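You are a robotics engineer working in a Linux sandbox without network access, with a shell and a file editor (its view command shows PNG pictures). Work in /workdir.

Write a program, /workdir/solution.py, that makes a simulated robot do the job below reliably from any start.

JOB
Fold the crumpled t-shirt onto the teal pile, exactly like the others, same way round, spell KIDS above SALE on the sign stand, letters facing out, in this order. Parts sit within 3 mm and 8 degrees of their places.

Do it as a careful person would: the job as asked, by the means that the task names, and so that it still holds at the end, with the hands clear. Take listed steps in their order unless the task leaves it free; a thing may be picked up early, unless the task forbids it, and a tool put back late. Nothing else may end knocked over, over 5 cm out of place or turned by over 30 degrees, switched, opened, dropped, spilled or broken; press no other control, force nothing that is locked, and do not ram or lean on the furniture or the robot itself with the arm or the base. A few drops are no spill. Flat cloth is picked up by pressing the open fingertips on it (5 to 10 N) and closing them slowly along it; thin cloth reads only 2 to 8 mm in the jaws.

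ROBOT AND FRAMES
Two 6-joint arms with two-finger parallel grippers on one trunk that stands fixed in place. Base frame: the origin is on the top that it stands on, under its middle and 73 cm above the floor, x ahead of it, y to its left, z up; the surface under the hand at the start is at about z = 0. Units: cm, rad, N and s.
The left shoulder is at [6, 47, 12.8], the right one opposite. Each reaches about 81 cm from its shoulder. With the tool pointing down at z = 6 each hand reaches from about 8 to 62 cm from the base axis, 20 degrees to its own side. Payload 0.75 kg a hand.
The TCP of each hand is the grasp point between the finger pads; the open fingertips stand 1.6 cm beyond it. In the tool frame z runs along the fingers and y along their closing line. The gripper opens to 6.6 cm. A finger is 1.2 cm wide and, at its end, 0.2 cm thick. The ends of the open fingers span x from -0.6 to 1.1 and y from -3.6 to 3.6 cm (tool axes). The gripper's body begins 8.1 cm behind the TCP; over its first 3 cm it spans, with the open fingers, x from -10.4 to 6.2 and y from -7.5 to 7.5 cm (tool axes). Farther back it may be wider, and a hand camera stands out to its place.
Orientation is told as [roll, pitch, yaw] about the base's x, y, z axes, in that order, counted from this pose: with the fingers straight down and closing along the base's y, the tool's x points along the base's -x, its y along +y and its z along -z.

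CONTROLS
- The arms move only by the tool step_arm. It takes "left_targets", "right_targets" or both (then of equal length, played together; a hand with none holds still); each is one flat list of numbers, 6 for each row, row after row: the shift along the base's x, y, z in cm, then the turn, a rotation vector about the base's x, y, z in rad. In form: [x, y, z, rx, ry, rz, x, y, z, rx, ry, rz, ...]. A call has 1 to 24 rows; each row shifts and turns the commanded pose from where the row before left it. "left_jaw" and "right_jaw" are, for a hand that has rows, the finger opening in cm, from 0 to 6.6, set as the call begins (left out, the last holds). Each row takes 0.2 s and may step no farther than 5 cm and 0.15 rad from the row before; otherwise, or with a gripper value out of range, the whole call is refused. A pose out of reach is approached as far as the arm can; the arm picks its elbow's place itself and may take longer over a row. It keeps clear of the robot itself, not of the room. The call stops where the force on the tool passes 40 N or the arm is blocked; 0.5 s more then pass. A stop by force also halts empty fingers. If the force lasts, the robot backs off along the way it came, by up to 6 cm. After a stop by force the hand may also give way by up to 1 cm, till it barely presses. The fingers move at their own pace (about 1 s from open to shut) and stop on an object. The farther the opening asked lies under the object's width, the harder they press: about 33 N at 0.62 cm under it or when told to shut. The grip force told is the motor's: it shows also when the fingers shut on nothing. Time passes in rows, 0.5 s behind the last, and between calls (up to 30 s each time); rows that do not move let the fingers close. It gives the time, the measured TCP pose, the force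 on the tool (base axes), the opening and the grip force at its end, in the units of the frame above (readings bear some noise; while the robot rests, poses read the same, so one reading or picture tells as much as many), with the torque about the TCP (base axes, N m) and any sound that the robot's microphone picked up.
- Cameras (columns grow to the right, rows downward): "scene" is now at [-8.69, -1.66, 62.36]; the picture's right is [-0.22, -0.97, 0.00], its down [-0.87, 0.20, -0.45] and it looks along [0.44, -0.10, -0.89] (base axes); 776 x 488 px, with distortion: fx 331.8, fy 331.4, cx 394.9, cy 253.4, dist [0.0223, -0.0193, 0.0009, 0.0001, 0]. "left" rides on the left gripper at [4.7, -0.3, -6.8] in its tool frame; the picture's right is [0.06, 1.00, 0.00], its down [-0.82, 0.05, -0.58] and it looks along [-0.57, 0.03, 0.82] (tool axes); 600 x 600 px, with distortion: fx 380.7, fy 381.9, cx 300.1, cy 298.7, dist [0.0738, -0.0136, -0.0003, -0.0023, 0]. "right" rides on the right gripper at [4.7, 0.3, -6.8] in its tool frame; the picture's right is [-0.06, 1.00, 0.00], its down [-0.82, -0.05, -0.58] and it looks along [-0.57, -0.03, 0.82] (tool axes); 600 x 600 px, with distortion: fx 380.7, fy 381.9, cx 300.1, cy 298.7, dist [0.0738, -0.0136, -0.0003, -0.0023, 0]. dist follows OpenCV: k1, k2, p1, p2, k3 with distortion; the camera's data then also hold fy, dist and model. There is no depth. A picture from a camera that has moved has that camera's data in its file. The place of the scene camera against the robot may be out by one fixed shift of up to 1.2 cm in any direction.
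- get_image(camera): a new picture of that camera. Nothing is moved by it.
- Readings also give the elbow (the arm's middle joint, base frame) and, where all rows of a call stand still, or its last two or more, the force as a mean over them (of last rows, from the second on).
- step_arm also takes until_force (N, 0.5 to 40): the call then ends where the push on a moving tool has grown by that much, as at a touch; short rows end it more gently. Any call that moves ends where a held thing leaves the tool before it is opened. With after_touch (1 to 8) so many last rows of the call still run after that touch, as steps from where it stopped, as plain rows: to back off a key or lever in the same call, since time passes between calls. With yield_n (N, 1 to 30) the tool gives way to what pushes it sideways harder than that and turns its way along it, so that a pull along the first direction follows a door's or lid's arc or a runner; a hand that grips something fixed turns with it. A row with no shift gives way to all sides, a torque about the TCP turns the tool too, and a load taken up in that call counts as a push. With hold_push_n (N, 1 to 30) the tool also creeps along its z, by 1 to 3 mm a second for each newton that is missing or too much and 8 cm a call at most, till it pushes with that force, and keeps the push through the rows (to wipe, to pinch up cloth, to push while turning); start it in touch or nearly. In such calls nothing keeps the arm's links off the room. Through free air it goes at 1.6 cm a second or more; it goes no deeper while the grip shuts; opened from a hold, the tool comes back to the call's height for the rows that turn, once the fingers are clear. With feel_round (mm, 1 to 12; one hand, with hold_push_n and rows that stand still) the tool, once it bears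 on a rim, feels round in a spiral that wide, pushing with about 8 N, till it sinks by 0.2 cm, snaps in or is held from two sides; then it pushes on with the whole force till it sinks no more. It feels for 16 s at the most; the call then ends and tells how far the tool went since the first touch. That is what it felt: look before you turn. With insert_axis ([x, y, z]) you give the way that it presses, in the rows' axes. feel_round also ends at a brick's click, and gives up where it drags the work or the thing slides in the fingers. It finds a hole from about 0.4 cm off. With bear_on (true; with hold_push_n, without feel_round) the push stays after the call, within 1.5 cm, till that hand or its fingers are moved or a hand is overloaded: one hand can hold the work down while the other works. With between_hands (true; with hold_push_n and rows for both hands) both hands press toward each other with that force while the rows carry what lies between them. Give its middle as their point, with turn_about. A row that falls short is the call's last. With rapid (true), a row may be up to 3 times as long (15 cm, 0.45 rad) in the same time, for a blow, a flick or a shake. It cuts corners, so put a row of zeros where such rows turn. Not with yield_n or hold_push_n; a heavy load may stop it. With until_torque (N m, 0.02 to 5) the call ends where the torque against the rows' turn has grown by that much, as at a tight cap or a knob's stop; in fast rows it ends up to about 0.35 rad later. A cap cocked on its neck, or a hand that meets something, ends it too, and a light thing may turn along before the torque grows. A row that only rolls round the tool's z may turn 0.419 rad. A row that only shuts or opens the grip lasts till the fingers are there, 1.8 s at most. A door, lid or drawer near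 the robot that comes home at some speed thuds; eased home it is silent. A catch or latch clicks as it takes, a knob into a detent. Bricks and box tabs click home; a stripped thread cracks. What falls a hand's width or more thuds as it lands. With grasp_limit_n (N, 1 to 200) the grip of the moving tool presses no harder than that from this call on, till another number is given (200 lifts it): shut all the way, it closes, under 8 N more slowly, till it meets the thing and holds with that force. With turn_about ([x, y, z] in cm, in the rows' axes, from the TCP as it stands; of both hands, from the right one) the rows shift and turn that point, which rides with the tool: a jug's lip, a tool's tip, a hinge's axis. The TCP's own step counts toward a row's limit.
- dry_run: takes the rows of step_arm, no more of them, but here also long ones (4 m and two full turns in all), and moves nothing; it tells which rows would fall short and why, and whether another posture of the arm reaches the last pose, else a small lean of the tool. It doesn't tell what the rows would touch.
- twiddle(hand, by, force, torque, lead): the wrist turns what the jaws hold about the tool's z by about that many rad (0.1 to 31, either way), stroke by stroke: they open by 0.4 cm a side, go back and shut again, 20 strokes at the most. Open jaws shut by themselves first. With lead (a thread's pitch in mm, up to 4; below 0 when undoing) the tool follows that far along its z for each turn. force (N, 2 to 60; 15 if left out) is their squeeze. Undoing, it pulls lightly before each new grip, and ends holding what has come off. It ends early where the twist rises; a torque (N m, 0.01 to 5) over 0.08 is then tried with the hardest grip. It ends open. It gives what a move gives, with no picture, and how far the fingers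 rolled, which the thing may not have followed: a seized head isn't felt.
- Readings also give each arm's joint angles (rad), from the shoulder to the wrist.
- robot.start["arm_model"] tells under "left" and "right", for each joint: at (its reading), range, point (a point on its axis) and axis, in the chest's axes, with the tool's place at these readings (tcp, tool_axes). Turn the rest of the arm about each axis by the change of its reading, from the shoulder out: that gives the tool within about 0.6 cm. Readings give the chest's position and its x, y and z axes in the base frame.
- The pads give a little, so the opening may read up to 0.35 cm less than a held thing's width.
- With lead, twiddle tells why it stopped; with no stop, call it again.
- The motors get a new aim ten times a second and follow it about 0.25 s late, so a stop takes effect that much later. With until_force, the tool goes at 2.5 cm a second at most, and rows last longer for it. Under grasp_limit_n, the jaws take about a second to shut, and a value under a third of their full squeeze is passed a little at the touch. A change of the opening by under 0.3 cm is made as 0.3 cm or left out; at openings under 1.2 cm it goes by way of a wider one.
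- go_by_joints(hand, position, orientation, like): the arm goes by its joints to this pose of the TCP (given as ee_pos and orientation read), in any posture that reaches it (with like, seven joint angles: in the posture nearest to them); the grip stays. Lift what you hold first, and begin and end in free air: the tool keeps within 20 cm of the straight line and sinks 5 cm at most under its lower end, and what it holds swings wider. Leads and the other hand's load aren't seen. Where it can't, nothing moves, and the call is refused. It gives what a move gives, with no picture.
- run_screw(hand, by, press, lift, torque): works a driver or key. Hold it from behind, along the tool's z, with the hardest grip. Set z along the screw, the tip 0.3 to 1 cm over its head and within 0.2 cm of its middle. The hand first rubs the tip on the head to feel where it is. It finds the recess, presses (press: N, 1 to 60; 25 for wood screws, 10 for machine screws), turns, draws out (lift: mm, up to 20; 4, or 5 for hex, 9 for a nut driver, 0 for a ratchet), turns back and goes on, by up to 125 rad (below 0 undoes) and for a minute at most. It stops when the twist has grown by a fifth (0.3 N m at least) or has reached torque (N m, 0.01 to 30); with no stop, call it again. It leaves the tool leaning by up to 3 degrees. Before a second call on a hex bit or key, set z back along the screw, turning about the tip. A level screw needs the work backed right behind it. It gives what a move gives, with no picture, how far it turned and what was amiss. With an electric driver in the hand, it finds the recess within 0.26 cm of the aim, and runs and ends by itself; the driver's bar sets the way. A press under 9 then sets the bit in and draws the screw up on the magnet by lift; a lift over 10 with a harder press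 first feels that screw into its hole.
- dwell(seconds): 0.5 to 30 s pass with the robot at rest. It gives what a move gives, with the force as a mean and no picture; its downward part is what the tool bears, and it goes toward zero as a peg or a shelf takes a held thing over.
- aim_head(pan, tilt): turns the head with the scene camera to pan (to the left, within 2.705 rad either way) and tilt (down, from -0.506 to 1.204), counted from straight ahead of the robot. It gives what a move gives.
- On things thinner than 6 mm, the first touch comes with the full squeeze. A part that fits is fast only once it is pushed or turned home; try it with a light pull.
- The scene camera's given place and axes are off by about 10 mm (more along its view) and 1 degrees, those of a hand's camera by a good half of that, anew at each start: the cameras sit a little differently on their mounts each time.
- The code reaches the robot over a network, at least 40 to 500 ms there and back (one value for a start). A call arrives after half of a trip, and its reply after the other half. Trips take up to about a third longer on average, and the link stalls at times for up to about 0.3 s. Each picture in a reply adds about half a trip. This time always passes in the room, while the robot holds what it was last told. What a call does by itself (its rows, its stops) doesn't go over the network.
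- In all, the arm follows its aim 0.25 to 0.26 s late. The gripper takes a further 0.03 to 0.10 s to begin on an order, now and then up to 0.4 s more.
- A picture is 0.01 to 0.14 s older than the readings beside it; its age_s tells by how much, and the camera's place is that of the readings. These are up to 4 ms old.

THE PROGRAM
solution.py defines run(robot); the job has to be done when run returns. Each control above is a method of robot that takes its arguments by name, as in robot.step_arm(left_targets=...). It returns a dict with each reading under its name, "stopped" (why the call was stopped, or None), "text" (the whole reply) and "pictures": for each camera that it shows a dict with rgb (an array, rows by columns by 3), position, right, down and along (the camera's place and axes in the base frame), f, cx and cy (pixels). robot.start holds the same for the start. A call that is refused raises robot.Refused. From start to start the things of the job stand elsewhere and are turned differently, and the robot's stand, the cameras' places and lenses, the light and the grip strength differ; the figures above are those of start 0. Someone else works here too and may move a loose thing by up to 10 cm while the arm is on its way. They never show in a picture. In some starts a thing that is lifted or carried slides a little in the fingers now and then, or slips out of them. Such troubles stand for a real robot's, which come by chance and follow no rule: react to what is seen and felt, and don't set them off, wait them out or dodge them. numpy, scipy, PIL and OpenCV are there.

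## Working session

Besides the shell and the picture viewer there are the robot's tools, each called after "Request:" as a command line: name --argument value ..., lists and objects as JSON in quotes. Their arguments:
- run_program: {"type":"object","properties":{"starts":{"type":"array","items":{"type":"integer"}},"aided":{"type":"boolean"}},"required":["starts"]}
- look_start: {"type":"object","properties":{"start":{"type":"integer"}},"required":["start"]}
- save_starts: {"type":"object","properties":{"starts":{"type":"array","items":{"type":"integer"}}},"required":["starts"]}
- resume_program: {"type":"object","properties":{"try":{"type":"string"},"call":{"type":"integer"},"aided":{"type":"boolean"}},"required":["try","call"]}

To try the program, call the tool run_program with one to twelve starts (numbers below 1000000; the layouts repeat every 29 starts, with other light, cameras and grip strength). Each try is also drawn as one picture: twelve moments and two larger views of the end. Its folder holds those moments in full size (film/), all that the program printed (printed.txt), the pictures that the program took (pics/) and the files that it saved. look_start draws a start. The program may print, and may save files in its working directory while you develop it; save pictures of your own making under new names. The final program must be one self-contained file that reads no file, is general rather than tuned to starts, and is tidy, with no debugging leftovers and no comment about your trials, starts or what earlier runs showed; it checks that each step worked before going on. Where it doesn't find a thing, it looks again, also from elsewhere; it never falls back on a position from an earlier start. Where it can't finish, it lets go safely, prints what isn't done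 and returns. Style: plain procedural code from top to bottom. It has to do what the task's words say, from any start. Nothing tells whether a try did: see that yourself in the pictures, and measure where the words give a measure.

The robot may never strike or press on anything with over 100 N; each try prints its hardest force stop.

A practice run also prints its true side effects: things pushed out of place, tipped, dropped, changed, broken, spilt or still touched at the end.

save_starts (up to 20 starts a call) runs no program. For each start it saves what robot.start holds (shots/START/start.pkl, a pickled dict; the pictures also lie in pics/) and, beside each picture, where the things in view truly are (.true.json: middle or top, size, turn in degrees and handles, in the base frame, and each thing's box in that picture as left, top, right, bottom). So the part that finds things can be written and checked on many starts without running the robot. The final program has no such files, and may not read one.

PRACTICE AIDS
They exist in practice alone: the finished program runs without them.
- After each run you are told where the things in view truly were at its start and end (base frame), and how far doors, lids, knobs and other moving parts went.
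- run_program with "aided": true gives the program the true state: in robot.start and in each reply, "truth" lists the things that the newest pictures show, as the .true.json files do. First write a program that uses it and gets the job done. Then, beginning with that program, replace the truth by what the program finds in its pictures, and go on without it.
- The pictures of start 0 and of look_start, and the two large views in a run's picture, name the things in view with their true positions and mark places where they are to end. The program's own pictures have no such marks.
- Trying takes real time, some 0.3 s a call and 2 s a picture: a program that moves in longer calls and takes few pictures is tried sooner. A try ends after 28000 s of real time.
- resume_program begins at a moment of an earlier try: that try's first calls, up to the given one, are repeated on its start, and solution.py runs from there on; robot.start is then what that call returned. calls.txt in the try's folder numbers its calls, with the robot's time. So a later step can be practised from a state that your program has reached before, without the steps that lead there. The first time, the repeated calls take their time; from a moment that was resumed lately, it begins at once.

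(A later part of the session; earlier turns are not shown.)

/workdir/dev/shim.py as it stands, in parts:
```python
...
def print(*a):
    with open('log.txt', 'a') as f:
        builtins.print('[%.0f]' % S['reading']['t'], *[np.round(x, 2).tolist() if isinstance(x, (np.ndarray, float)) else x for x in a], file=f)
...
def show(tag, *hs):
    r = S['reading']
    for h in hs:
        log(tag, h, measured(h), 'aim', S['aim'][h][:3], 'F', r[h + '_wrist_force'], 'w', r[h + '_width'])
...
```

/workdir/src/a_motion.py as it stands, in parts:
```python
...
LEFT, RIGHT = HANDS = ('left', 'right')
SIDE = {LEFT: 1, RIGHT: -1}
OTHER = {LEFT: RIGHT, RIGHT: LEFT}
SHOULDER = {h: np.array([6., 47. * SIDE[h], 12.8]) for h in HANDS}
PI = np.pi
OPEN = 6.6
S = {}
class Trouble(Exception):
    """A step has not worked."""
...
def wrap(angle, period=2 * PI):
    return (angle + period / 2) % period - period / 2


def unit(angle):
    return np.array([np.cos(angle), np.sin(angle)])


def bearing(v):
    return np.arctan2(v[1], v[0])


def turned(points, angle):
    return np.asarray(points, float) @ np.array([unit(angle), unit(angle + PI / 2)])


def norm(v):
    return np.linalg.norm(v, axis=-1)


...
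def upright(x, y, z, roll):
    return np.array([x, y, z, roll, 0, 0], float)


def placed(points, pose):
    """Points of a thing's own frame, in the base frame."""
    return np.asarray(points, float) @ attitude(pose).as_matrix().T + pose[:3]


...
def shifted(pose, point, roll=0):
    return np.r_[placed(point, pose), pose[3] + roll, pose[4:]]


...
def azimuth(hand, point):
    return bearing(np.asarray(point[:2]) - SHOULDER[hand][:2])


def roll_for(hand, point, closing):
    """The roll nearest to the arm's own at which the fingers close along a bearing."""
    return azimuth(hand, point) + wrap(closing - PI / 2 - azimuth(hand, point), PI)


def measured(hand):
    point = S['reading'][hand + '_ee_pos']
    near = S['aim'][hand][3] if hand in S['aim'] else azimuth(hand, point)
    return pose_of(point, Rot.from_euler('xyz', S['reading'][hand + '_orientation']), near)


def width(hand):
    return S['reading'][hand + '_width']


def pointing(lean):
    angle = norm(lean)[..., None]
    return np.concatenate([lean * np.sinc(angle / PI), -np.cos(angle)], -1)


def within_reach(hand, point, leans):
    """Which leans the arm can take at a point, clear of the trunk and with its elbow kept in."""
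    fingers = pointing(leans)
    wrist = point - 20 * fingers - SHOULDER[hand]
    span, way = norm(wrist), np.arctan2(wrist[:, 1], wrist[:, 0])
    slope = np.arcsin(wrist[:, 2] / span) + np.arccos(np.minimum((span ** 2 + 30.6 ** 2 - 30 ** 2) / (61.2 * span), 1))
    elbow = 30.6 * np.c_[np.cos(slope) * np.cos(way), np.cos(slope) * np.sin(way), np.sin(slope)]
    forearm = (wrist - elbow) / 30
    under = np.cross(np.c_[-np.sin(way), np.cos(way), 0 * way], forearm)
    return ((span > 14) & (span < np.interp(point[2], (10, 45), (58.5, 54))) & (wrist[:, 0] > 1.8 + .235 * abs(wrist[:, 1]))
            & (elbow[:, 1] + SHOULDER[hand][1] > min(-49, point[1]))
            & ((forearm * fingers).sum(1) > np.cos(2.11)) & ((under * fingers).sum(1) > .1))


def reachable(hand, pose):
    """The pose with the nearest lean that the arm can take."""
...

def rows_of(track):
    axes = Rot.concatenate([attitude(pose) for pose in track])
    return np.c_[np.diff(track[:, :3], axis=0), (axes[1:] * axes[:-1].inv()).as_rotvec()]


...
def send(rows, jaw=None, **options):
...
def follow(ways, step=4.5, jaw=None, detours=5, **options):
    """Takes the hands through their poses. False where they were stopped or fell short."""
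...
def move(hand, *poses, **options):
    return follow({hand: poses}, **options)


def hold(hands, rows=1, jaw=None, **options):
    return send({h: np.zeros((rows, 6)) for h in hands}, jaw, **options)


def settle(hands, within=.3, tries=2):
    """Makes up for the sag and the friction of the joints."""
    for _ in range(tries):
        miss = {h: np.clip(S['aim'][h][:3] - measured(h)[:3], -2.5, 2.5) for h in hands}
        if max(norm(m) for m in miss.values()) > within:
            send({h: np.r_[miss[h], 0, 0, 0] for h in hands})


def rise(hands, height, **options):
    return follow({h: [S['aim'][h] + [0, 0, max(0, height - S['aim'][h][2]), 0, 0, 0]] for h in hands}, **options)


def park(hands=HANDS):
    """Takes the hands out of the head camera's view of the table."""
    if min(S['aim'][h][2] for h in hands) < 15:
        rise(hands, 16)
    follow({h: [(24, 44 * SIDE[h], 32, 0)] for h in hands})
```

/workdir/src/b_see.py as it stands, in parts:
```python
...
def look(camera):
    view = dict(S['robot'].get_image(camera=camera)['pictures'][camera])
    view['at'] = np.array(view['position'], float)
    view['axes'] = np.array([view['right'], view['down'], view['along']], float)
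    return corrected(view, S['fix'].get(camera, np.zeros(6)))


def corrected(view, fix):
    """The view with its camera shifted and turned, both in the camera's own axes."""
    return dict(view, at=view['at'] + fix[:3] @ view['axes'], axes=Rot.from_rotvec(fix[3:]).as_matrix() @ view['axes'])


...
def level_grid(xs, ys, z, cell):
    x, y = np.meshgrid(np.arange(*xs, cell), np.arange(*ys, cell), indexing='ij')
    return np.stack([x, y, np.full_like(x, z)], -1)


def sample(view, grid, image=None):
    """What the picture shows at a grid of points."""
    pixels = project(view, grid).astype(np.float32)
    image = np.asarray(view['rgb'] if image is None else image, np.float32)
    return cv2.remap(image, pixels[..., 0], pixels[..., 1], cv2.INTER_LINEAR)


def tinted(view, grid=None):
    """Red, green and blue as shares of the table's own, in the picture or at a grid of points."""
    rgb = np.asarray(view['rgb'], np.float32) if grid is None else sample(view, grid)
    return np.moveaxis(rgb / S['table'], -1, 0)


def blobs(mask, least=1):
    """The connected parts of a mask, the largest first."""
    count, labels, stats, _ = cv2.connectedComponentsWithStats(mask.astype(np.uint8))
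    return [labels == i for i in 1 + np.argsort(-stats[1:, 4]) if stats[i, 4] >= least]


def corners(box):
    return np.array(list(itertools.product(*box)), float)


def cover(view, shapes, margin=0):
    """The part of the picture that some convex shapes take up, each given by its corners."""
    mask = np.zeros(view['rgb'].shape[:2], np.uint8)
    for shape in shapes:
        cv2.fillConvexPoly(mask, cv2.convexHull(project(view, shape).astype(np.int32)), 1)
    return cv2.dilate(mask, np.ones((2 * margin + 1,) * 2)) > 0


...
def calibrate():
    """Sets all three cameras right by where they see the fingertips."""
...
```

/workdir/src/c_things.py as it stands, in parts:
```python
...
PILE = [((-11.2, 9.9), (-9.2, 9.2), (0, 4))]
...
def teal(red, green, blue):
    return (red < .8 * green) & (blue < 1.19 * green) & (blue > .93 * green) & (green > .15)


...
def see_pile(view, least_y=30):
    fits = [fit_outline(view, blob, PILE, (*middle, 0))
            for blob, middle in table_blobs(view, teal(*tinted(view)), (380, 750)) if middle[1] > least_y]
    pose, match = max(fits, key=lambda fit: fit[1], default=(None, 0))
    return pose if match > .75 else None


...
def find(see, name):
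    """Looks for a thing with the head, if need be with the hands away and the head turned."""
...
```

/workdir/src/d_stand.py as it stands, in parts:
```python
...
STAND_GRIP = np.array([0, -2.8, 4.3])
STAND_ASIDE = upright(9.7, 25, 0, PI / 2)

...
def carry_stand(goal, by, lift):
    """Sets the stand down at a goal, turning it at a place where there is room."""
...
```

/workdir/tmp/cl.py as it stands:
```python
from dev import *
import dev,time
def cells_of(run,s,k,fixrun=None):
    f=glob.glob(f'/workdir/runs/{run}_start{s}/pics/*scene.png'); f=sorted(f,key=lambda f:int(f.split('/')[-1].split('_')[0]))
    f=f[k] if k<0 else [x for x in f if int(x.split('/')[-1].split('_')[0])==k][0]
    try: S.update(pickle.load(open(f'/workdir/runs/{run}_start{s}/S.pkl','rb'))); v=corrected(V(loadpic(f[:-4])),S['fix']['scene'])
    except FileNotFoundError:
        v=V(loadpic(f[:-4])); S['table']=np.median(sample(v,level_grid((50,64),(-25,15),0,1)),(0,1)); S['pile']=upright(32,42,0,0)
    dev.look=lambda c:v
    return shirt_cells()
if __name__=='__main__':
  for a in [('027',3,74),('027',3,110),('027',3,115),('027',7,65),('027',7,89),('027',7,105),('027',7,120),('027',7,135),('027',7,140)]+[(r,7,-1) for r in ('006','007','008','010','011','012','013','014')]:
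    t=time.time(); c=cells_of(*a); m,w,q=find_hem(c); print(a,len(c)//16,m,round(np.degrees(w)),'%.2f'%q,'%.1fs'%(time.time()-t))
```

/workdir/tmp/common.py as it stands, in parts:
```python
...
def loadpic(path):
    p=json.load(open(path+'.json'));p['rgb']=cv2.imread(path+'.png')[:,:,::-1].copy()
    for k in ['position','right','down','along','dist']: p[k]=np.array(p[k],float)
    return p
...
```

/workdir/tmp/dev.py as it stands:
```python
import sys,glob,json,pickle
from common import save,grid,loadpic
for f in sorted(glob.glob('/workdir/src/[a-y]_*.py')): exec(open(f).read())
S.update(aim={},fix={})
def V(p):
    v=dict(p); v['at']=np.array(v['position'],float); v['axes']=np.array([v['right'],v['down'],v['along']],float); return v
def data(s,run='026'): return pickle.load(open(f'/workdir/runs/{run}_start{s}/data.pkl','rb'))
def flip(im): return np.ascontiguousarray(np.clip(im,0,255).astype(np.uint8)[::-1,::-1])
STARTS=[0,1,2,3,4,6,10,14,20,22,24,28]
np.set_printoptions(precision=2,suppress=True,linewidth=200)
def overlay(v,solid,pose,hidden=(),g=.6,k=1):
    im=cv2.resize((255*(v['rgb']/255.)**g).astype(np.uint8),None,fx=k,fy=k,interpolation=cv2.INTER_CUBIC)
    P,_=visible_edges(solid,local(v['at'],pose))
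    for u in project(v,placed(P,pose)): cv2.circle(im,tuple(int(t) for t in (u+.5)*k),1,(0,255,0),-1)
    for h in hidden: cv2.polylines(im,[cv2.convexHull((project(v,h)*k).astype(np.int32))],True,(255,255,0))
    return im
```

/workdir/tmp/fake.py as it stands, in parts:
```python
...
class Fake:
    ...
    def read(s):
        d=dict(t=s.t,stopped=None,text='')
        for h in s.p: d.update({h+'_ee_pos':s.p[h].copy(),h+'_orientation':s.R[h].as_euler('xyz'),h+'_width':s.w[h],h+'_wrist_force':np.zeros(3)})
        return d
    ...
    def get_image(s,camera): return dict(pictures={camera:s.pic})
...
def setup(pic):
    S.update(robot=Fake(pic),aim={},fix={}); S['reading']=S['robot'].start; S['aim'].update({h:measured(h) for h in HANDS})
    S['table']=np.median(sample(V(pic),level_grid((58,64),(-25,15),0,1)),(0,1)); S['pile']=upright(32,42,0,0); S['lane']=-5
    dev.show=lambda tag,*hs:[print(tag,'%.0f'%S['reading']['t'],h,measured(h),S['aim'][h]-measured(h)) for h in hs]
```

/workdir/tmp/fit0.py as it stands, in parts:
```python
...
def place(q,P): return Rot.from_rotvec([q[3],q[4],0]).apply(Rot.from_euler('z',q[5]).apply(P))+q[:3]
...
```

```bash
cd /workdir && python - <<'E'
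p='src/a_motion.py'; s=open(p).read()
s=s.replace("& (elbow[:, 1] + SHOULDER[hand][1] > min(-49, point[1]))","& (slope > .2) & (elbow[:, 1] + SHOULDER[hand][1] > min(-49, point[1]))")
s=s.replace('''def rows_of(track):''','''def tip_at(hand, pose):
    """The pose that brings the fingertips, rather than the TCP, to a place."""
    pose = np.array(pose, float)
    return np.r_[pose[:3] - 1.6 * pointing(reachable(hand, pose)[4:]), pose[3:]]


def fingertip(hand):
    return placed([0, 0, -1.6], measured(hand))


def rows_of(track):''')
open(p,'w').write(s)
p='src/d_stand.py'; s=open(p).read()
s=s.replace("upright(9.7, 25, 0, PI / 2)","upright(9.7, 26.5, 0, PI / 2)")
open(p,'w').write(s)
E
cat > src/e_spread.py <<'E'


# ---------------------------------------------------------------- handling cloth

MAT = level_grid((2, 66), (-36, 38), .3, .25)
BODY = 31.3


def shirt_cells():
    """The points of the table that the shirt covers, as the head sees it."""
    view = look('scene')
    pile = cover(view, [placed(corners(PILE[0]) * 1.15, S['pile'])])
    mask = cv2.medianBlur(np.uint8(teal(*tinted(view, MAT)) & (sample(view, MAT, pile) < .5)), 3)
    parts = blobs(cv2.morphologyEx(mask, cv2.MORPH_CLOSE, np.ones((5, 5))), 800)
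    if not parts:
        raise Trouble('the shirt is not in sight')
    return MAT[binary_fill_holes(parts[0]), :2]


def curtain(x, half, heights):
    """An upright grid across the lane, for looking at hanging cloth."""
    return np.roll(level_grid((S['lane'] - half, S['lane'] + half), heights, x, .25), 1, -1)


def print_shows(grid):
    red, green, blue = tinted(look('scene'), grid)
    cloth = binary_fill_holes(cv2.morphologyEx(np.uint8(teal(red, green, blue)), cv2.MORPH_CLOSE, np.ones((5, 5))))
    return np.count_nonzero(cloth & (red > .85 * green) & (green > .25)) > 130


def own_cells(cells, frame):
    return turned(cells - frame[:2], -frame[3])


def outline(own, side, x, reach=1.):
    """How far the cloth stands out to one side, at a place along it."""
    return np.max(side * own[abs(own[:, 0] - x) < reach, 1], initial=0)


def tip_toward(cells, way, size=3.):
    """The middle of the bit of cloth that stands out farthest along a bearing."""
    tip = cells[(cells @ unit(way)).argmax()]
    return cells[norm(cells - tip) < size].mean(0)


def over_spot(hand, spot, height):
    """The pose that points at a spot on the table, leaning only so that both fingertips still touch."""
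    leans = spot[4:] + np.outer(sorted(np.linspace(-.9, .9, 37), key=abs), unit(spot[3]))
    lean = leans[within_reach(hand, spot[:3] + [0, 0, height], leans).argmax()]
    fingers = pointing(lean)
    return np.r_[spot[:3] + fingers * height / fingers[2], spot[3], lean]


def nip(spots, jaw=5.5, slides=None, above=10):
    """Presses the open fingertips on the cloth and closes them along it. True if all hands have hold."""
    hands = list(spots)
    lows = {h: over_spot(h, spots[h], 3.4) for h in hands}
    follow({h: [lows[h] + [0, 0, above - 3.4, 0, 0, 0]] for h in hands}, jaw=jaw)
    follow({h: [lows[h]] for h in hands}, step=2.5, until_force=None)
    if S['reading']['stopped']:
        return False
    settle(hands, tries=1)
    hold(hands, 4, hold_push_n=4)
    slides = {h: np.r_[slides[h] if slides else (0, 0), 0, 0, 0, 0] for h in hands}
    send({h: np.outer([.4, .3, .3, 0, 0], slides[h]) for h in hands}, 0, hold_push_n=4)
    S['aim'].update({h: measured(h) - [0, 0, .5, 0, 0, 0] for h in hands})
    show('nip', *hands) #dbg
    return all(width(h) > .12 for h in hands)


def carry(ways, **options):
    """Moves hands that hold cloth."""
    follow(ways, **options)
    if S['reading']['stopped'] or min(width(h) for h in ways) < .07:
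        raise Trouble('the cloth has slipped')


def let_go(hands, jaw=5.5):
    hold(hands, 1, jaw)
    follow({h: [S['aim'][h] + [0, 0, max(0, 16 - S['aim'][h][2]), 0, 0, 0]] for h in hands})
    park(hands)


def drop():
    """Puts down whatever cloth the hands still hold, and takes them away."""
    for hand in HANDS:
        if .07 < width(hand) < 2 and S['aim'][hand][2] > 12:
            move(hand, (32, S['lane'] + 11 * SIDE[hand], 12, azimuth(hand, (32, 0))))
    let_go(HANDS)


def abreast(points, apart, rolls, inward=0):
    """Ways for both hands' fingertips, side by side, through points given by x and z, or also by y and a turn."""
    ways = {h: [] for h in HANDS}
    for point, (h, roll) in itertools.product(points, zip(HANDS, rolls)):
        x, z, y, turn = (*point, S['lane'], 0)[:4]
        outward = SIDE[h] * unit(PI / 2 + turn)
        at = outward * apart / 2 + (x, y)
        roll = azimuth(h, at) + np.clip(roll + turn - azimuth(h, at), -2.5, 2.5)
        ways[h].append(tip_at(h, (*at, z, roll, *(-inward * outward))))
    return ways


def stretch(x, z, apart, most, rolls):
    """Draws the hands apart till the cloth no longer sags between them. Gives their distance."""
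    for _ in range(3):
        carry(abreast([(x, z)], apart, rolls))
        middle = (fingertip(LEFT) + fingertip(RIGHT)) / 2
        grid = curtain(middle[0], apart / 4, (middle[2] - 20, middle[2]))
        cloth = cv2.medianBlur(np.uint8(teal(*tinted(look('scene'), grid))), 5)
        sag = middle[2] - np.percentile((cloth * grid[..., 2]).max(1), 20)
        slack = min(most, np.hypot(apart, 2 * sag)) - apart
        print('sag', apart, norm(fingertip(LEFT) - fingertip(RIGHT)), sag, slack) #dbg
        apart += slack
        if slack < 1.2:
            break
    return apart


# ---------------------------------------------------------------- spreading the shirt

def take_tip(hand, choose, above=10):
    """Nips the place that is chosen from the shirt's outline."""
    for attempt in range(4):
        spot = choose(shirt_cells(), 3. + attempt)
        if nip({hand: upright(*spot, 0, azimuth(hand, spot) + (0, .6, -.6, 0)[attempt])}, above=above):
            return
        let_go([hand])
    raise Trouble('the cloth cannot be picked up')


def trail(hand):
    """Hangs the shirt from one hand and draws it out. Gives the chooser of the tip that hung lowest."""
    side = SIDE[hand]
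    end = 26 if hand == LEFT else S['lane'] - 25
    carry({hand: [(*S['aim'][hand][:2], 14), (38, 3 * side, 53, -.9 * side), (26, end - 12 * side, 27, -1.1 * side), (18, end, 14, -1.1 * side)]})
    grip = S['aim'][hand][:2]
    return lambda cells, size: tip_toward(cells, bearing(cells[norm(cells - grip).argmax()] - grip), size)


def lay_toward():
    """Hangs the shirt between the hands and draws it onto the table, toward the robot."""
    apart = np.clip(norm(fingertip(LEFT) - fingertip(RIGHT)), 20, 43)
    carry({h: [(*S['aim'][h][:2], 13)] for h in HANDS})
    apart = stretch(40, 40, apart, 45, (0, 0))
    carry(abreast([(54, 40), (49, 30), (20, 2.2)], apart, (0, 0), .5), step=4)


def find_hem(cells):
    """The middle and the outward bearing of the hem, if it lies open."""
    found = []
    for way in np.radians(np.arange(-180, 180, 2)):
        own = turned(cells, -way)
        edge = np.percentile(own[:, 0], 99)
        strip = own[own[:, 0] > edge - 17, 1]
        middle = np.median(strip)
        filled = np.sign(BODY / 2 - abs(strip - middle)).sum() / (16 * 17 * BODY)
        found.append((filled, turned([edge + .3, middle], way), way))
    filled, middle, way = max(found, key=lambda hem: hem[0])
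    print('hem', middle, way, filled) #dbg
    return (middle, way) if filled > .955 else None


def bare_hem():
    """From any heap: gets the shirt by two tips that leave its hem lying open, and lets go."""
    hand = LEFT
    take_tip(hand, lambda cells, size: tip_toward(cells, 2.4, size), above=14)
    for turn in range(4):
        choose = trail(hand)
        keep = turn > 0 and norm(choose(shirt_cells(), 3) - S['aim'][hand][:2]) > 25
        if not keep:
            let_go([hand])
        hand = OTHER[hand]
        take_tip(hand, choose)
        if keep:
            break
    else:
        raise Trouble('the shirt does not hang out')
    changes = []
    while True:
        lay_toward()
        cells = shirt_cells()
        if find_hem(cells) or len(changes) == 5:
            break
        hand = LEFT if tip_toward(cells, 0)[1] > S['lane'] else RIGHT
        hand = OTHER[hand] if changes[-2:] == [hand, hand] else hand
        changes.append(hand)
        let_go([hand])
        take_tip(hand, lambda cells, size: tip_toward(cells[cells[:, 0] > cells[:, 0].max() - 7], .6 * SIDE[hand], size))
    let_go(HANDS)


def lay_by_hem(cells, middle, way, inset):
    """Lifts the shirt by its hem's corners and lays it out on its front. False if it has only been turned toward that."""
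    along = min((way + PI / 2, way - PI / 2), key=lambda a: max(norm(middle + SIDE[h] * 14 * unit(a) - SHOULDER[h][:2]) for h in HANDS))
    ends = cells[norm(cells - middle) < 21]
    spots = {}
    for h in HANDS:
        outward, sideways = unit(way), SIDE[h] * unit(along)
        near = cells[norm(cells - ends[(ends @ (outward + sideways)).argmax()]) < 5]
        spot = outward * (np.percentile(near @ outward, 85) - inset) + sideways * (np.percentile(near @ sideways, 85) - inset)
        spots[h] = upright(*spot, 0, roll_for(h, spot, along))
    if not nip(spots, 4.5):
        raise Trouble('the hem cannot be picked up')
    turn = wrap(along - PI / 2)
    rolls = [spots[h][3] - turn for h in HANDS]
    x, y = middle - 6 * unit(way)
    carry(abreast([(x, 13, y, turn), (36, 31, S['lane'], turn / 2)], 26.5, rolls))
    apart = stretch(34, 45.5, 26.5, 30, rolls) + .7
    if print_shows(curtain(34, 12, (4, 34))):
        carry(abreast([(36, 45, 6, -PI / 4), (36, 42, 12, -PI / 2), (36, 22, 9, -PI / 2), (36, 7, -3, -PI / 2), (36, 1.8, -13, -PI / 2)], apart, rolls))
        let_go(HANDS, 4)
        return False
    carry(abreast([(11, 46)], apart, rolls))
    carry(abreast([(17, 41), (44, 10), (51, 4), (57, 1.6)], apart, rolls), step=4.9)
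    let_go(HANDS, 4)
    return True


def spread_pose(cells, middle, way):
    """The frame, from the neck toward the hem, and the length of a shirt that lies spread; None if it does not."""
    own = own_cells(cells, upright(*middle, 0, way))
    xs = np.arange(-20, -2.)
    sides = np.array([[outline(own, side, x) for x in xs] for side in (1, -1)])
    slope, offset = np.polyfit(xs, (sides[0] - sides[1]) / 2, 1)
    own = turned(own - [0, offset], -slope)
    tips = [tip_toward(own[abs(own[:, 1] - 5.5 * side) < 4.5], PI, 1) for side in (1, -1)]
    hem = np.percentile(own[abs(own[:, 1]) < 12, 0], 99) + .3
    neck, hem = (turned(turned(p, slope) + [0, offset], way) + middle for p in (np.mean(tips, 0) - [.5, 0], [hem, 0]))
    frame, length = upright(*neck, 0, bearing(hem - neck)), norm(hem - neck)
    own = own_cells(cells, frame)
    least = min(outline(own, side, x) for side in (1, -1) for x in np.arange(8, length - 2))
    print('pose', frame[:4], 'length', length, 'least', least, 'tips', *tips) #dbg
    if abs(frame[3]) < .25 and 40.5 < length < 46 and least > 13 and abs(tips[0][0] - tips[1][0]) < 2.5:
        return frame, length


def spread_shirt():
    """Gets the shirt lying flat on its front, with the hem away from the robot."""
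    tries = 0
    for _ in range(20):
        cells = shirt_cells()
        hem = find_hem(cells)
        try:
            if not hem or tries > 3:
                tries = 0
                bare_hem()
                continue
            tries += 1
            if lay_by_hem(cells, *hem, 1 + .2 * tries):
                tries += 1
                cells = shirt_cells()
                hem = find_hem(cells)
                found = hem and not print_shows(MAT) and spread_pose(cells, *hem)
                if found:
                    return found
        except Trouble as trouble:
            print(trouble)
            drop()
    raise Trouble('the shirt cannot be spread')
E
sed -i 's/, step=2.5, until_force=None)/, step=2.5)/' src/e_spread.py
cd tmp && cat > t2.py <<'E'
from cl import *
for s,k,x,z in [(14,115,36,46),(14,136,36,46),(14,254,36,46),(28,135,36,46),(28,155,36,46),(24,115,36,46),(0,325,36,46),(3,272,36,46),(3,350,36,46)]:
    S.update(pickle.load(open(f'/workdir/runs/028_start{s}/S.pkl','rb')))
    v=corrected(V(loadpic(f'/workdir/runs/028_start{s}/pics/{k:03d}_scene')),S['fix']['scene']); dev.look=lambda c:v
    g=curtain(x,6.5,(z-20,z)); cloth=cv2.medianBlur(np.uint8(teal(*tinted(v,g))),5)
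    red, green, blue = tinted(v, curtain(36,12,(4,34)))
    c2 = binary_fill_holes(cv2.morphologyEx(np.uint8(teal(red, green, blue)), cv2.MORPH_CLOSE, np.ones((5, 5))))
    print(s,k,'sag',z-np.percentile((cloth*g[...,2]).max(1),20),cloth.mean(),np.count_nonzero(c2 & (red > .85 * green) & (green > .25)))
for s,k in [(28,143),(14,125),(14,261),(24,123),(0,332)]:
    cells_of('028',s,k); red, green, blue = tinted(dev.look(0), MAT)
    c2 = binary_fill_holes(cv2.morphologyEx(np.uint8(teal(red, green, blue)), cv2.MORPH_CLOSE, np.ones((5, 5))))
    print(s,k,np.count_nonzero(c2 & (red > .85 * green) & (green > .25)))
E
python t2.py
```

```text
14 115 sag 0.25 0.9987980769230769 755
14 136 sag 0.25 0.9990384615384615 8
14 254 sag 3.75 0.85 0
28 135 sag 2.25 0.926923076923077 830
28 155 sag 0.25 1.0 743
24 115 sag 0.25 1.0 13
0 325 sag 0.25 1.0 5
3 272 sag 2.25 0.9129807692307692 673
3 350 sag 2.0 0.9278846153846154 8
28 143 804
14 125 659
14 261 3
24 123 16
0 332 1
```

```bash
cd /workdir && for s in 0 24; do grep -e "TRUE.*folded" -e "\] pile" runs/028_start$s/log.txt | sed "s/'name': 'folded teal t-shirt', //" | cut -c1-100; done; grep "TRUE {'name': 'teal" runs/028_start24/log.txt | head -1
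```

```text
[19] pile [34.28, 51.51, 0.0, 0.03, 0.0, 0.0] lane -2.0
[687] TRUE {'centre': [33.5, 50.9, 3.1], 'yaw': -85.0, 'tilt': 0}
[687] TRUE {'centre': [34.0, 50.8, 1.0], 'yaw': -86.0, 'tilt': 0}
[705] TRUE {'centre': [33.0, 26.1, 3.1], 'yaw': -95.0, 'tilt': 0}
[705] TRUE {'centre': [33.2, 25.0, 1.0], 'yaw': -95.0, 'tilt': 0}
[705] pile [33.64, 25.87, 0.0, -0.09, 0.0, 0.0]
[744] TRUE {'centre': [33.0, 26.1, 3.1], 'yaw': -95.0, 'tilt': 0}
[744] TRUE {'centre': [33.2, 25.0, 1.0], 'yaw': -95.0, 'tilt': 0}
[761] TRUE {'centre': [34.5, 51.9, 3.1], 'yaw': -92.0, 'tilt': 0}
[761] TRUE {'centre': [34.8, 51.4, 1.0], 'yaw': -92.0, 'tilt': 0}
[19] pile [32.17, 41.23, 0.0, 0.15, 0.0, 0.0] lane -5.0
[292] TRUE {'centre': [32.5, 41.0, 3.1], 'yaw': -82.0, 'tilt': 0}
[292] TRUE {'centre': [33.0, 41.1, 1.0], 'yaw': -84.0, 'tilt': 0}
[310] TRUE {'centre': [35.1, 23.0, 3.1], 'yaw': -86.0, 'tilt': 0}
[310] TRUE {'centre': [35.6, 22.5, 1.0], 'yaw': -87.0, 'tilt': 0}
[310] pile [34.78, 23.0, 0.0, 0.07, 0.0, 0.0]
[350] TRUE {'centre': [35.1, 23.0, 3.1], 'yaw': -86.0, 'tilt': 0}
[350] TRUE {'centre': [35.6, 22.5, 1.0], 'yaw': -87.0, 'tilt': 0}
[367] TRUE {'centre': [31.1, 42.0, 3.1], 'yaw': -73.0, 'tilt': 0}
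[367] TRUE {'centre': [31.5, 41.5, 1.0], 'yaw': -74.0, 'tilt': 0}
[170] TRUE {'name': 'teal t-shirt', 'centre': [34.3, -3.4, 0.6], 'corners': [[22.5, 16.0, 0.7], [19.4, -20.2, 0.6], [55.1, -19.8, 0.6], [56.0, 9.6, 1.1]], 'top_z': 3.1, 'own_corners': [[56.0, 9.2, 0.2], [55.1, -19.8, 0.6], [26.1, -20.7, 0.1], [26.1, 11.7, 0.1]], 'lies_open': 0.87, 'neck': [15.0, -2.2, 0.4]}
```

```bash
cd /workdir && cat > src/f_fold.py <<'E'


# ---------------------------------------------------------------- folding the shirt

HALF = 9.3


def in_frame(frame, hand, x, y, z, roll=0, lean=0):
    """A hand's pose on its own side of a frame's x axis, rolled and leaning toward that axis."""
    side = SIDE[hand]
    return np.r_[placed([x, side * y, z], frame), frame[3] - side * roll, turned([0, -side * lean], frame[3])]


def mirrored(frame, points):
    return {h: [in_frame(frame, h, *point) for point in points] for h in HANDS}


def fold_in(hand, frame, length, sleeve):
    """Takes a sleeve or a corner of the hem and lays it over the fold line."""
    side = SIDE[hand]
    across = S['variant'][hand] #dbg
    for attempt in range(3):
        own = own_cells(shirt_cells(), frame) * [1, side]
        if sleeve:
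            x = goal = 11.5
            edge = reach = outline(own, 1, x)
        else:
            near = own[norm(own - own[own.sum(1).argmax()]) < 5]
            x, edge = np.percentile(near, 85, 0) - [2.4 if across else 1.3, -.6]
            goal, reach = length - 2, BODY / 2
        held = (1.5 if across else 2.6) + .7 * attempt
        roll = PI / 2 if across else 0
        spot = in_frame(frame, hand, x, edge - held + (0 if across else 2.2), 0, roll)
        if nip({hand: spot}, 4.4, {hand: turned([0, 0 if across else -2.2 * side], frame[3])}, 8):
            break
        let_go([hand])
    else:
        raise Trouble('the edge cannot be picked up')
    start, end = np.array([x, edge - held]), np.array([goal, 2 * HALF - reach + held + sleeve])
    arc = [(*(start + (end - start) * (1 - np.cos(t)) / 2), .4 + .8 * t / PI + .5 * np.sin(t) * (start - end)[1], roll) for t in np.arange(1, 9) * PI / 8]
    poses = [in_frame(frame, hand, *point) - [0, 0, 0, 0, .07 * i * sleeve, 0] for i, point in enumerate(arc)]
    carry({hand: [tip_at(hand, pose) for pose in poses]}, step=3)
    settle([hand], .4, 1)
    for _ in range(2 * sleeve):
        own = own_cells(shirt_cells(), frame)
        excess = np.mean([outline(own, side, x) for x in range(8, 15)]) - HALF - .3
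        print('excess', hand, excess) #dbg
        if excess < .3:
            break
        carry({hand: [S['aim'][hand] + np.r_[turned([0, -side * min(1.7 * excess, 4)], frame[3]), 0, 0, 0, 0]]}, step=1.5)
    show('over', hand) #dbg
    hold([hand], 1, 1.6)
    move(hand, S['aim'][hand] + np.r_[turned([0, -side * 1.5], frame[3]), 4, 0, 0, 0], step=1.5)
    let_go([hand], 3)


def fold_sides(frame, length):
    for hand in HANDS:
        for sleeve in (True, False):
            fold_in(hand, frame, length, sleeve)


def side_grips(frame, x):
    """The frame midway between the side edges at a place along the shirt, and the half width there."""
    own = own_cells(shirt_cells(), frame)
    left, right = (outline(own, side, x, 1.5) for side in (1, -1))
    print('edges', left, right) #dbg
    return shifted(frame, [x, (left - right) / 2, 0]), (left + right) / 2


def nip_sides(frame, half, roll):
    """Takes all layers at both side edges."""
    follow(mirrored(frame, [(4, 14, 14, roll, .3)]))
    spots = {h: in_frame(frame, h, 0, half - 1.6, 0, roll, .2) for h in HANDS}
    slides = {h: turned([0, -SIDE[h] * np.clip(half - 7.5, 0, 2.4)], frame[3]) for h in HANDS}
    if not nip(spots, 5, slides, 8):
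        raise Trouble('the folded edges cannot be picked up')


def fold_across(frame):
    """Turns the collar's half over onto the hem's half, like a page."""
    nip_sides(*side_grips(frame, 5.6), PI)
    carry(mirrored(frame, [(7, 6.6, 5, PI - .3, .5), (11, 6.8, 8.5, PI - .9, .75), (18.5, 6.8, 15, PI - 1.4, .75), (26, 6.8, 20.5, PI / 2, .75),
                           (34, 6.8, 14.5, 1.2, .75), (41, 6.8, 7.5, .5, .75), (44.5, 6.8, 4, 0, .7)]), step=2.5)
    show('over', *HANDS) #dbg
    hold(HANDS, 1, 2)
    follow(mirrored(frame, [(44.5, 11, 6, 0, .7), (42, 14, 14, 0, .6)]), step=2)
    park()


def push_pile(side, goal):
    """Slides the pile to a goal, from its left or its right, by its lowest edge."""
    pile = S['pile']
    run = norm((goal - pile)[:2]) / 3
    a, d = pile[:2], goal[:2]
    b, c = a - side * run * unit(pile[3] + PI / 2), d + side * run * unit(goal[3] + PI / 2)
    way = [upright(*((1 - t) ** 3 * a + 3 * t * (1 - t) * ((1 - t) * b + t * c) + t ** 3 * d), 0,
                   bearing(side * ((1 - t) ** 2 * (b - a) + 2 * t * (1 - t) * (c - b) + t * t * (d - c))) + PI / 2) for t in np.linspace(0, 1, 9)]
    poses = [np.r_[placed([0, side * y, z], p), p[3] + side * PI / 2, turned([0, -side * .45], p[3])]
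             for p, y, z in [(pile, 13, 14), (pile, 13, 2.3)] + [(p, 10.2, 2.3) for p in way] + [(goal, 13, 3), (goal, 14, 14)]]
    rise([LEFT], 16)
    move(LEFT, poses[0], jaw=OPEN)
    move(LEFT, poses[1], step=2.5)
    settle([LEFT], tries=1)
    move(LEFT, *poses[2:-2], step=1.8)
    show('pushed', LEFT) #dbg
    move(LEFT, *poses[-2:], step=2.5)
    park([LEFT])
    S['pile'] = goal


def lay_on_pile(frame):
    """Brings the pile near, hangs the folded shirt by its fold and lays it on the pile, from the collar's end."""
    own = own_cells(shirt_cells(), frame)
    fold = np.percentile(own[abs(own[:, 1]) < 8, 0], 1) - .3
    print('fold', fold, np.percentile(own[abs(own[:, 1]) < 8, 0], 99)) #dbg
    frame, half = side_grips(frame, fold + 2.3)
    push_pile(1, upright(frame[0] - 16, 17, 0, 0))
    truth('folded teal t-shirt') #dbg
    nip_sides(frame, half, 0)
    carry(mirrored(frame, [(.7, 7, 6, .2, .5), (4.2, 7.3, 14, .7, 1), (7.2, 7.5, 23, 1.2, 1.1), (7.2, 7.5, 29, 1.3, 1.1)]), step=2.5)
    pile = see_pile(look('scene'), 5)
    print('pile', pile, S['pile']) #dbg
    S['pile'] = S['pile'] if pile is None else pile
    carry(mirrored(S['pile'], [(14, 7.5, 29, 1.3, 1.1)]), step=2.5)
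    show('hang', *HANDS); look('scene') #dbg
    carry(mirrored(S['pile'], [(13, 7.5, 24, 1.3, 1.1), (4, 7.5, 18.5, 1, 1), (-4, 7.5, 11.5, .5, .8), (-8.7, 7.3, 7, 0, .6)]), step=2)
    show('laid', *HANDS); look('scene') #dbg
    hold(HANDS, 1, 2)
    follow(mirrored(S['pile'], [(-8.7, 10.5, 9.5, 0, .6), (-8, 14, 15, 0, .4)]), step=2)
    park()
E
sed -i 's/upright(9.7, 26.5, 0, PI \/ 2)/upright(9.2, 26.5, 0, PI \/ 2)/' src/d_stand.py
cat > dev/shim.py <<'E'


import builtins, pickle, time
class Late(Exception): pass
def print(*a):
    with open('log.txt', 'a') as f:
        builtins.print('[%.0f]' % S['reading']['t'], *[np.round(x, 2).tolist() if isinstance(x, (np.ndarray, float, np.floating)) else x for x in a], file=f)
log = print
_send = send
def send(rows, jaw=None, **options):
    if S['reading']['t'] > S.get('until', 1e9):
        raise Late
    r = _send(rows, jaw, **options)
    extra = [l.split('can: ')[-1][:70] for l in r['text'].split('\n') if 'out of reach' in l or 'sound' in l]
    if r['stopped'] or extra:
        log('STOP', (r['stopped'] or '').replace('the force on the tool passed its limit', 'F').split('(the readings')[0], extra, *[measured(h) for h in rows])
    return r
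def show(tag, *hs):
    r = S['reading']
    for h in hs:
        log(tag, h, measured(h), 'w', r[h + '_width'], 'F', r[h + '_wrist_force'], 'aim', S['aim'][h][:3])
def truth(*names):
    T = S['robot'].get_image(camera='scene').get('truth') or []
    for t in T:
        if t['name'] in names:
            log('TRUE', t['name'][:6], {k: v for k, v in t.items() if k not in ('name', 'size', 'box', 'foot_top_z')})
    return T
def init(robot):
    S.update(robot=robot, reading=robot.start, aim={}, fix={})
    S['aim'].update({h: measured(h) for h in HANDS})
def dump(name='S.pkl'):
    pickle.dump({k: v for k, v in S.items() if k not in ('robot', 'reading', 'aim')}, open(name, 'wb'))
E
cat > dev/r1.py <<'E'

def run(robot):
    init(robot)
    calibrate()
    home = S['pile'] = find(see_pile, 'the pile')
    S['lane'] = np.clip(find(see_tray, 'the tray')[:, 1].max() + 22, -4, 0)
    odd = int(S['fix']['scene'][0] * 1000) % 2
    S['variant'] = {LEFT: odd, RIGHT: 1 - odd}
    print('pile', S['pile'], 'lane', S['lane'], S['variant'])
    dump()
    try:
        carry_stand(STAND_ASIDE, (20, 23), 5.5)
        S['until'] = 330
        frame, length = spread_shirt()
        S['until'] = 1e9
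        truth('teal t-shirt')
        fold_sides(frame, length)
        truth('teal t-shirt')
        fold_across(frame)
        truth('teal t-shirt')
        lay_on_pile(frame)
        truth('teal t-shirt', 'folded teal t-shirt')
        push_pile(-1, home)
        truth('teal t-shirt', 'folded teal t-shirt')
    except (Trouble, Late) as t:
        print('TROUBLE', repr(t))
E
cd tmp && cat > t.py <<'E'
from fake import *
dev.truth=lambda *a:0
P=lambda s,k:loadpic(f'/workdir/runs/028_start{s}/pics/{k:03d}_scene')
def chk(ways,step,_plan=plan):
    t=_plan(ways,step)
    for h in t:
        bad=[p for p in t[h] if not within_reach(h,p[:3],p[None,4:])[0] and norm(reachable(h,p)-p)>.08 or not within_reach(h,p[:3],reachable(h,p)[None,4:])[0]]
        if bad: print('   BAD',h,len(bad),bad[len(bad)//2])
    return t
dev.plan=chk
for lane in (0,-4):
    setup(P(24,123)); S['lane']=lane; S['variant']={LEFT:1,RIGHT:0}
    cells=shirt_cells(); hem=find_hem(cells)
    frame,length=spread_pose(cells,*hem)
    if lane==0: fold_sides(frame,length)
    frame[:2]=15.5,lane; frame[3]=0
    S['robot'].pic=loadpic('/workdir/runs/013_start7/pics/172_scene'); dev.side_grips=lambda f,x:(shifted(f,[x,0,0]),9.8)
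    fold_across(frame)
    S['robot'].pic=loadpic('/workdir/runs/022_start7/pics/198_scene'); S['pile']=upright(32,51,0,.1)
    lay_on_pile(shifted(frame,[0,0,0]))
    push_pile(-1,upright(32,51,0,0))
    S['robot'].pic=P(24,104); cells=shirt_cells(); hem=find_hem(cells)
    dev.print_shows=lambda g:False
    lay_by_hem(cells,*hem,1.2); print(S['reading']['t'])
    dev.print_shows=lambda g:True
    lay_by_hem(cells,*hem,1.2); print(S['reading']['t'])
    S['robot'].pic=P(14,125); cells=shirt_cells(); hem=find_hem(cells);dev.print_shows=lambda g:False
    lay_by_hem(cells,*hem,1.2); print(S['reading']['t'])
    S['robot'].pic=P(24,104);bare_hem(); print(S['reading']['t'])
E
python t.py 2>&1 | cut -c1-110 | grep -v -e ^sag -e ^hem -e ^excess
```

```text
pose [ 9.6  -3.27  0.   -0.07] length 40.85415132202396 least 14.742307687949554 tips [-40.42   4.53] [-40.29 
nip 8 left [22.38 13.43  3.4  -1.65  0.    0.  ] [ 0.   0.  -0.5  0.   0.   0. ]
over 14 left [ 21.37 -10.13   2.61  -1.65  -0.41  -0.21] [0. 0. 0. 0. 0. 0.]
nip 30 left [48.27  7.4   3.4  -1.65 -0.   -0.05] [ 0.   0.  -0.5  0.   0.   0. ]
over 33 left [48.32 -1.34  2.71 -1.65  0.21 -0.25] [ 0.  0.  0.  0. -0.  0.]
nip 47 right [ 19.87 -20.1    3.4   -0.07   0.     0.  ] [ 0.   0.  -0.5  0.   0.   0. ]
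over 53 right [22.15  0.26  2.61 -0.07 -0.49  0.  ] [ 0.  0.  0.  0. -0. -0.]
nip 68 right [ 48.06 -18.16   3.4   -0.07  -0.    -0.  ] [ 0.   0.  -0.5  0.   0.   0. ]
over 71 right [ 47.93 -11.71   2.8   -0.07  -0.    -0.  ] [0. 0. 0. 0. 0. 0.]
nip 90 left [21.1   6.59  3.4  -3.14 -0.   -0.2 ] [ 0.   0.  -0.5  0.   0.   0. ]
nip 90 right [21.1  -6.59  3.4   3.14  0.    0.2 ] [ 0.   0.  -0.5  0.   0.   0. ]
over 97 left [60.    6.8   4.5   0.    0.12 -0.75] [ 0.   0.  -0.5 -0.   0.  -0. ]
over 97 right [60.   -6.8   4.5   0.    0.12  0.76] [ 0.   0.  -0.5  0.  -0.   0. ]
fold 21.95 43.25
pushed 118 left [23.75 27.2   2.3   1.57 -0.   -0.45] [ 0.  0.  0. -0.  0. -0.]
nip 133 left [39.75  6.59  3.4   0.    0.   -0.2 ] [ 0.   0.  -0.5  0.   0.   0. ]
nip 133 right [39.75 -6.59  3.4   0.    0.    0.2 ] [ 0.   0.  -0.5  0.   0.   0. ]
pile [32.69 40.61  0.   -0.02  0.    0.  ] [23.75 17.    0.    0.    0.    0.  ]
   BAD right 11 [46.64 20.34 29.    1.28  0.02  1.1 ]
hang 141 left [46.86 47.77 29.5  -1.32 -0.03 -1.1 ] [ 0.   0.  -0.5  0.   0.   0. ]
hang 141 right [46.5  32.78 29.5   1.28  0.03  1.1 ] [ 0.   0.  -0.5 -0.   0.   0. ]
   BAD right 20 [35.17 33.05 17.33  0.89  0.02  0.97]
laid 146 left [24.16 48.12  7.5  -0.02 -0.01 -0.6 ] [ 0.   0.  -0.5  0.  -0.   0. ]
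laid 146 right [23.81 33.52  7.5  -0.02  0.01  0.6 ] [ 0.   0.  -0.5  0.  -0.  -0. ]
   BAD right 8 [23.86 29.62 10.6  -0.02  0.06  0.72]
pushed 163 left [32.   40.8   2.3  -1.57 -0.    0.45] [0. 0. 0. 0. 0. 0.]
nip 177 left [45.56  6.24  3.4  -0.03  0.   -0.  ] [ 0.   0.  -0.5  0.   0.   0. ]
nip 177 right [ 45.07 -21.07   3.4   -0.03   0.     0.  ] [ 0.   0.  -0.5  0.   0.   0. ]
193.20000000000007
nip 202 left [45.56  6.24  3.4  -0.03  0.   -0.  ] [ 0.   0.  -0.5  0.   0.   0. ]
nip 202 right [ 45.07 -21.07   3.4   -0.03   0.     0.  ] [ 0.   0.  -0.5  0.   0.   0. ]
219.1000000000001
Traceback (most recent call last):
  File "/workdir/tmp/t.py", line 27, in <module>
    S['robot'].pic=P(14,125); cells=shirt_cells(); hem=find_hem(cells);dev.print_shows=lambda g:False
                                    ~~~~~~~~~~~^^
  File "<string>", line 16, in shirt_cells
dev.Trouble: the shirt is not in sight
```

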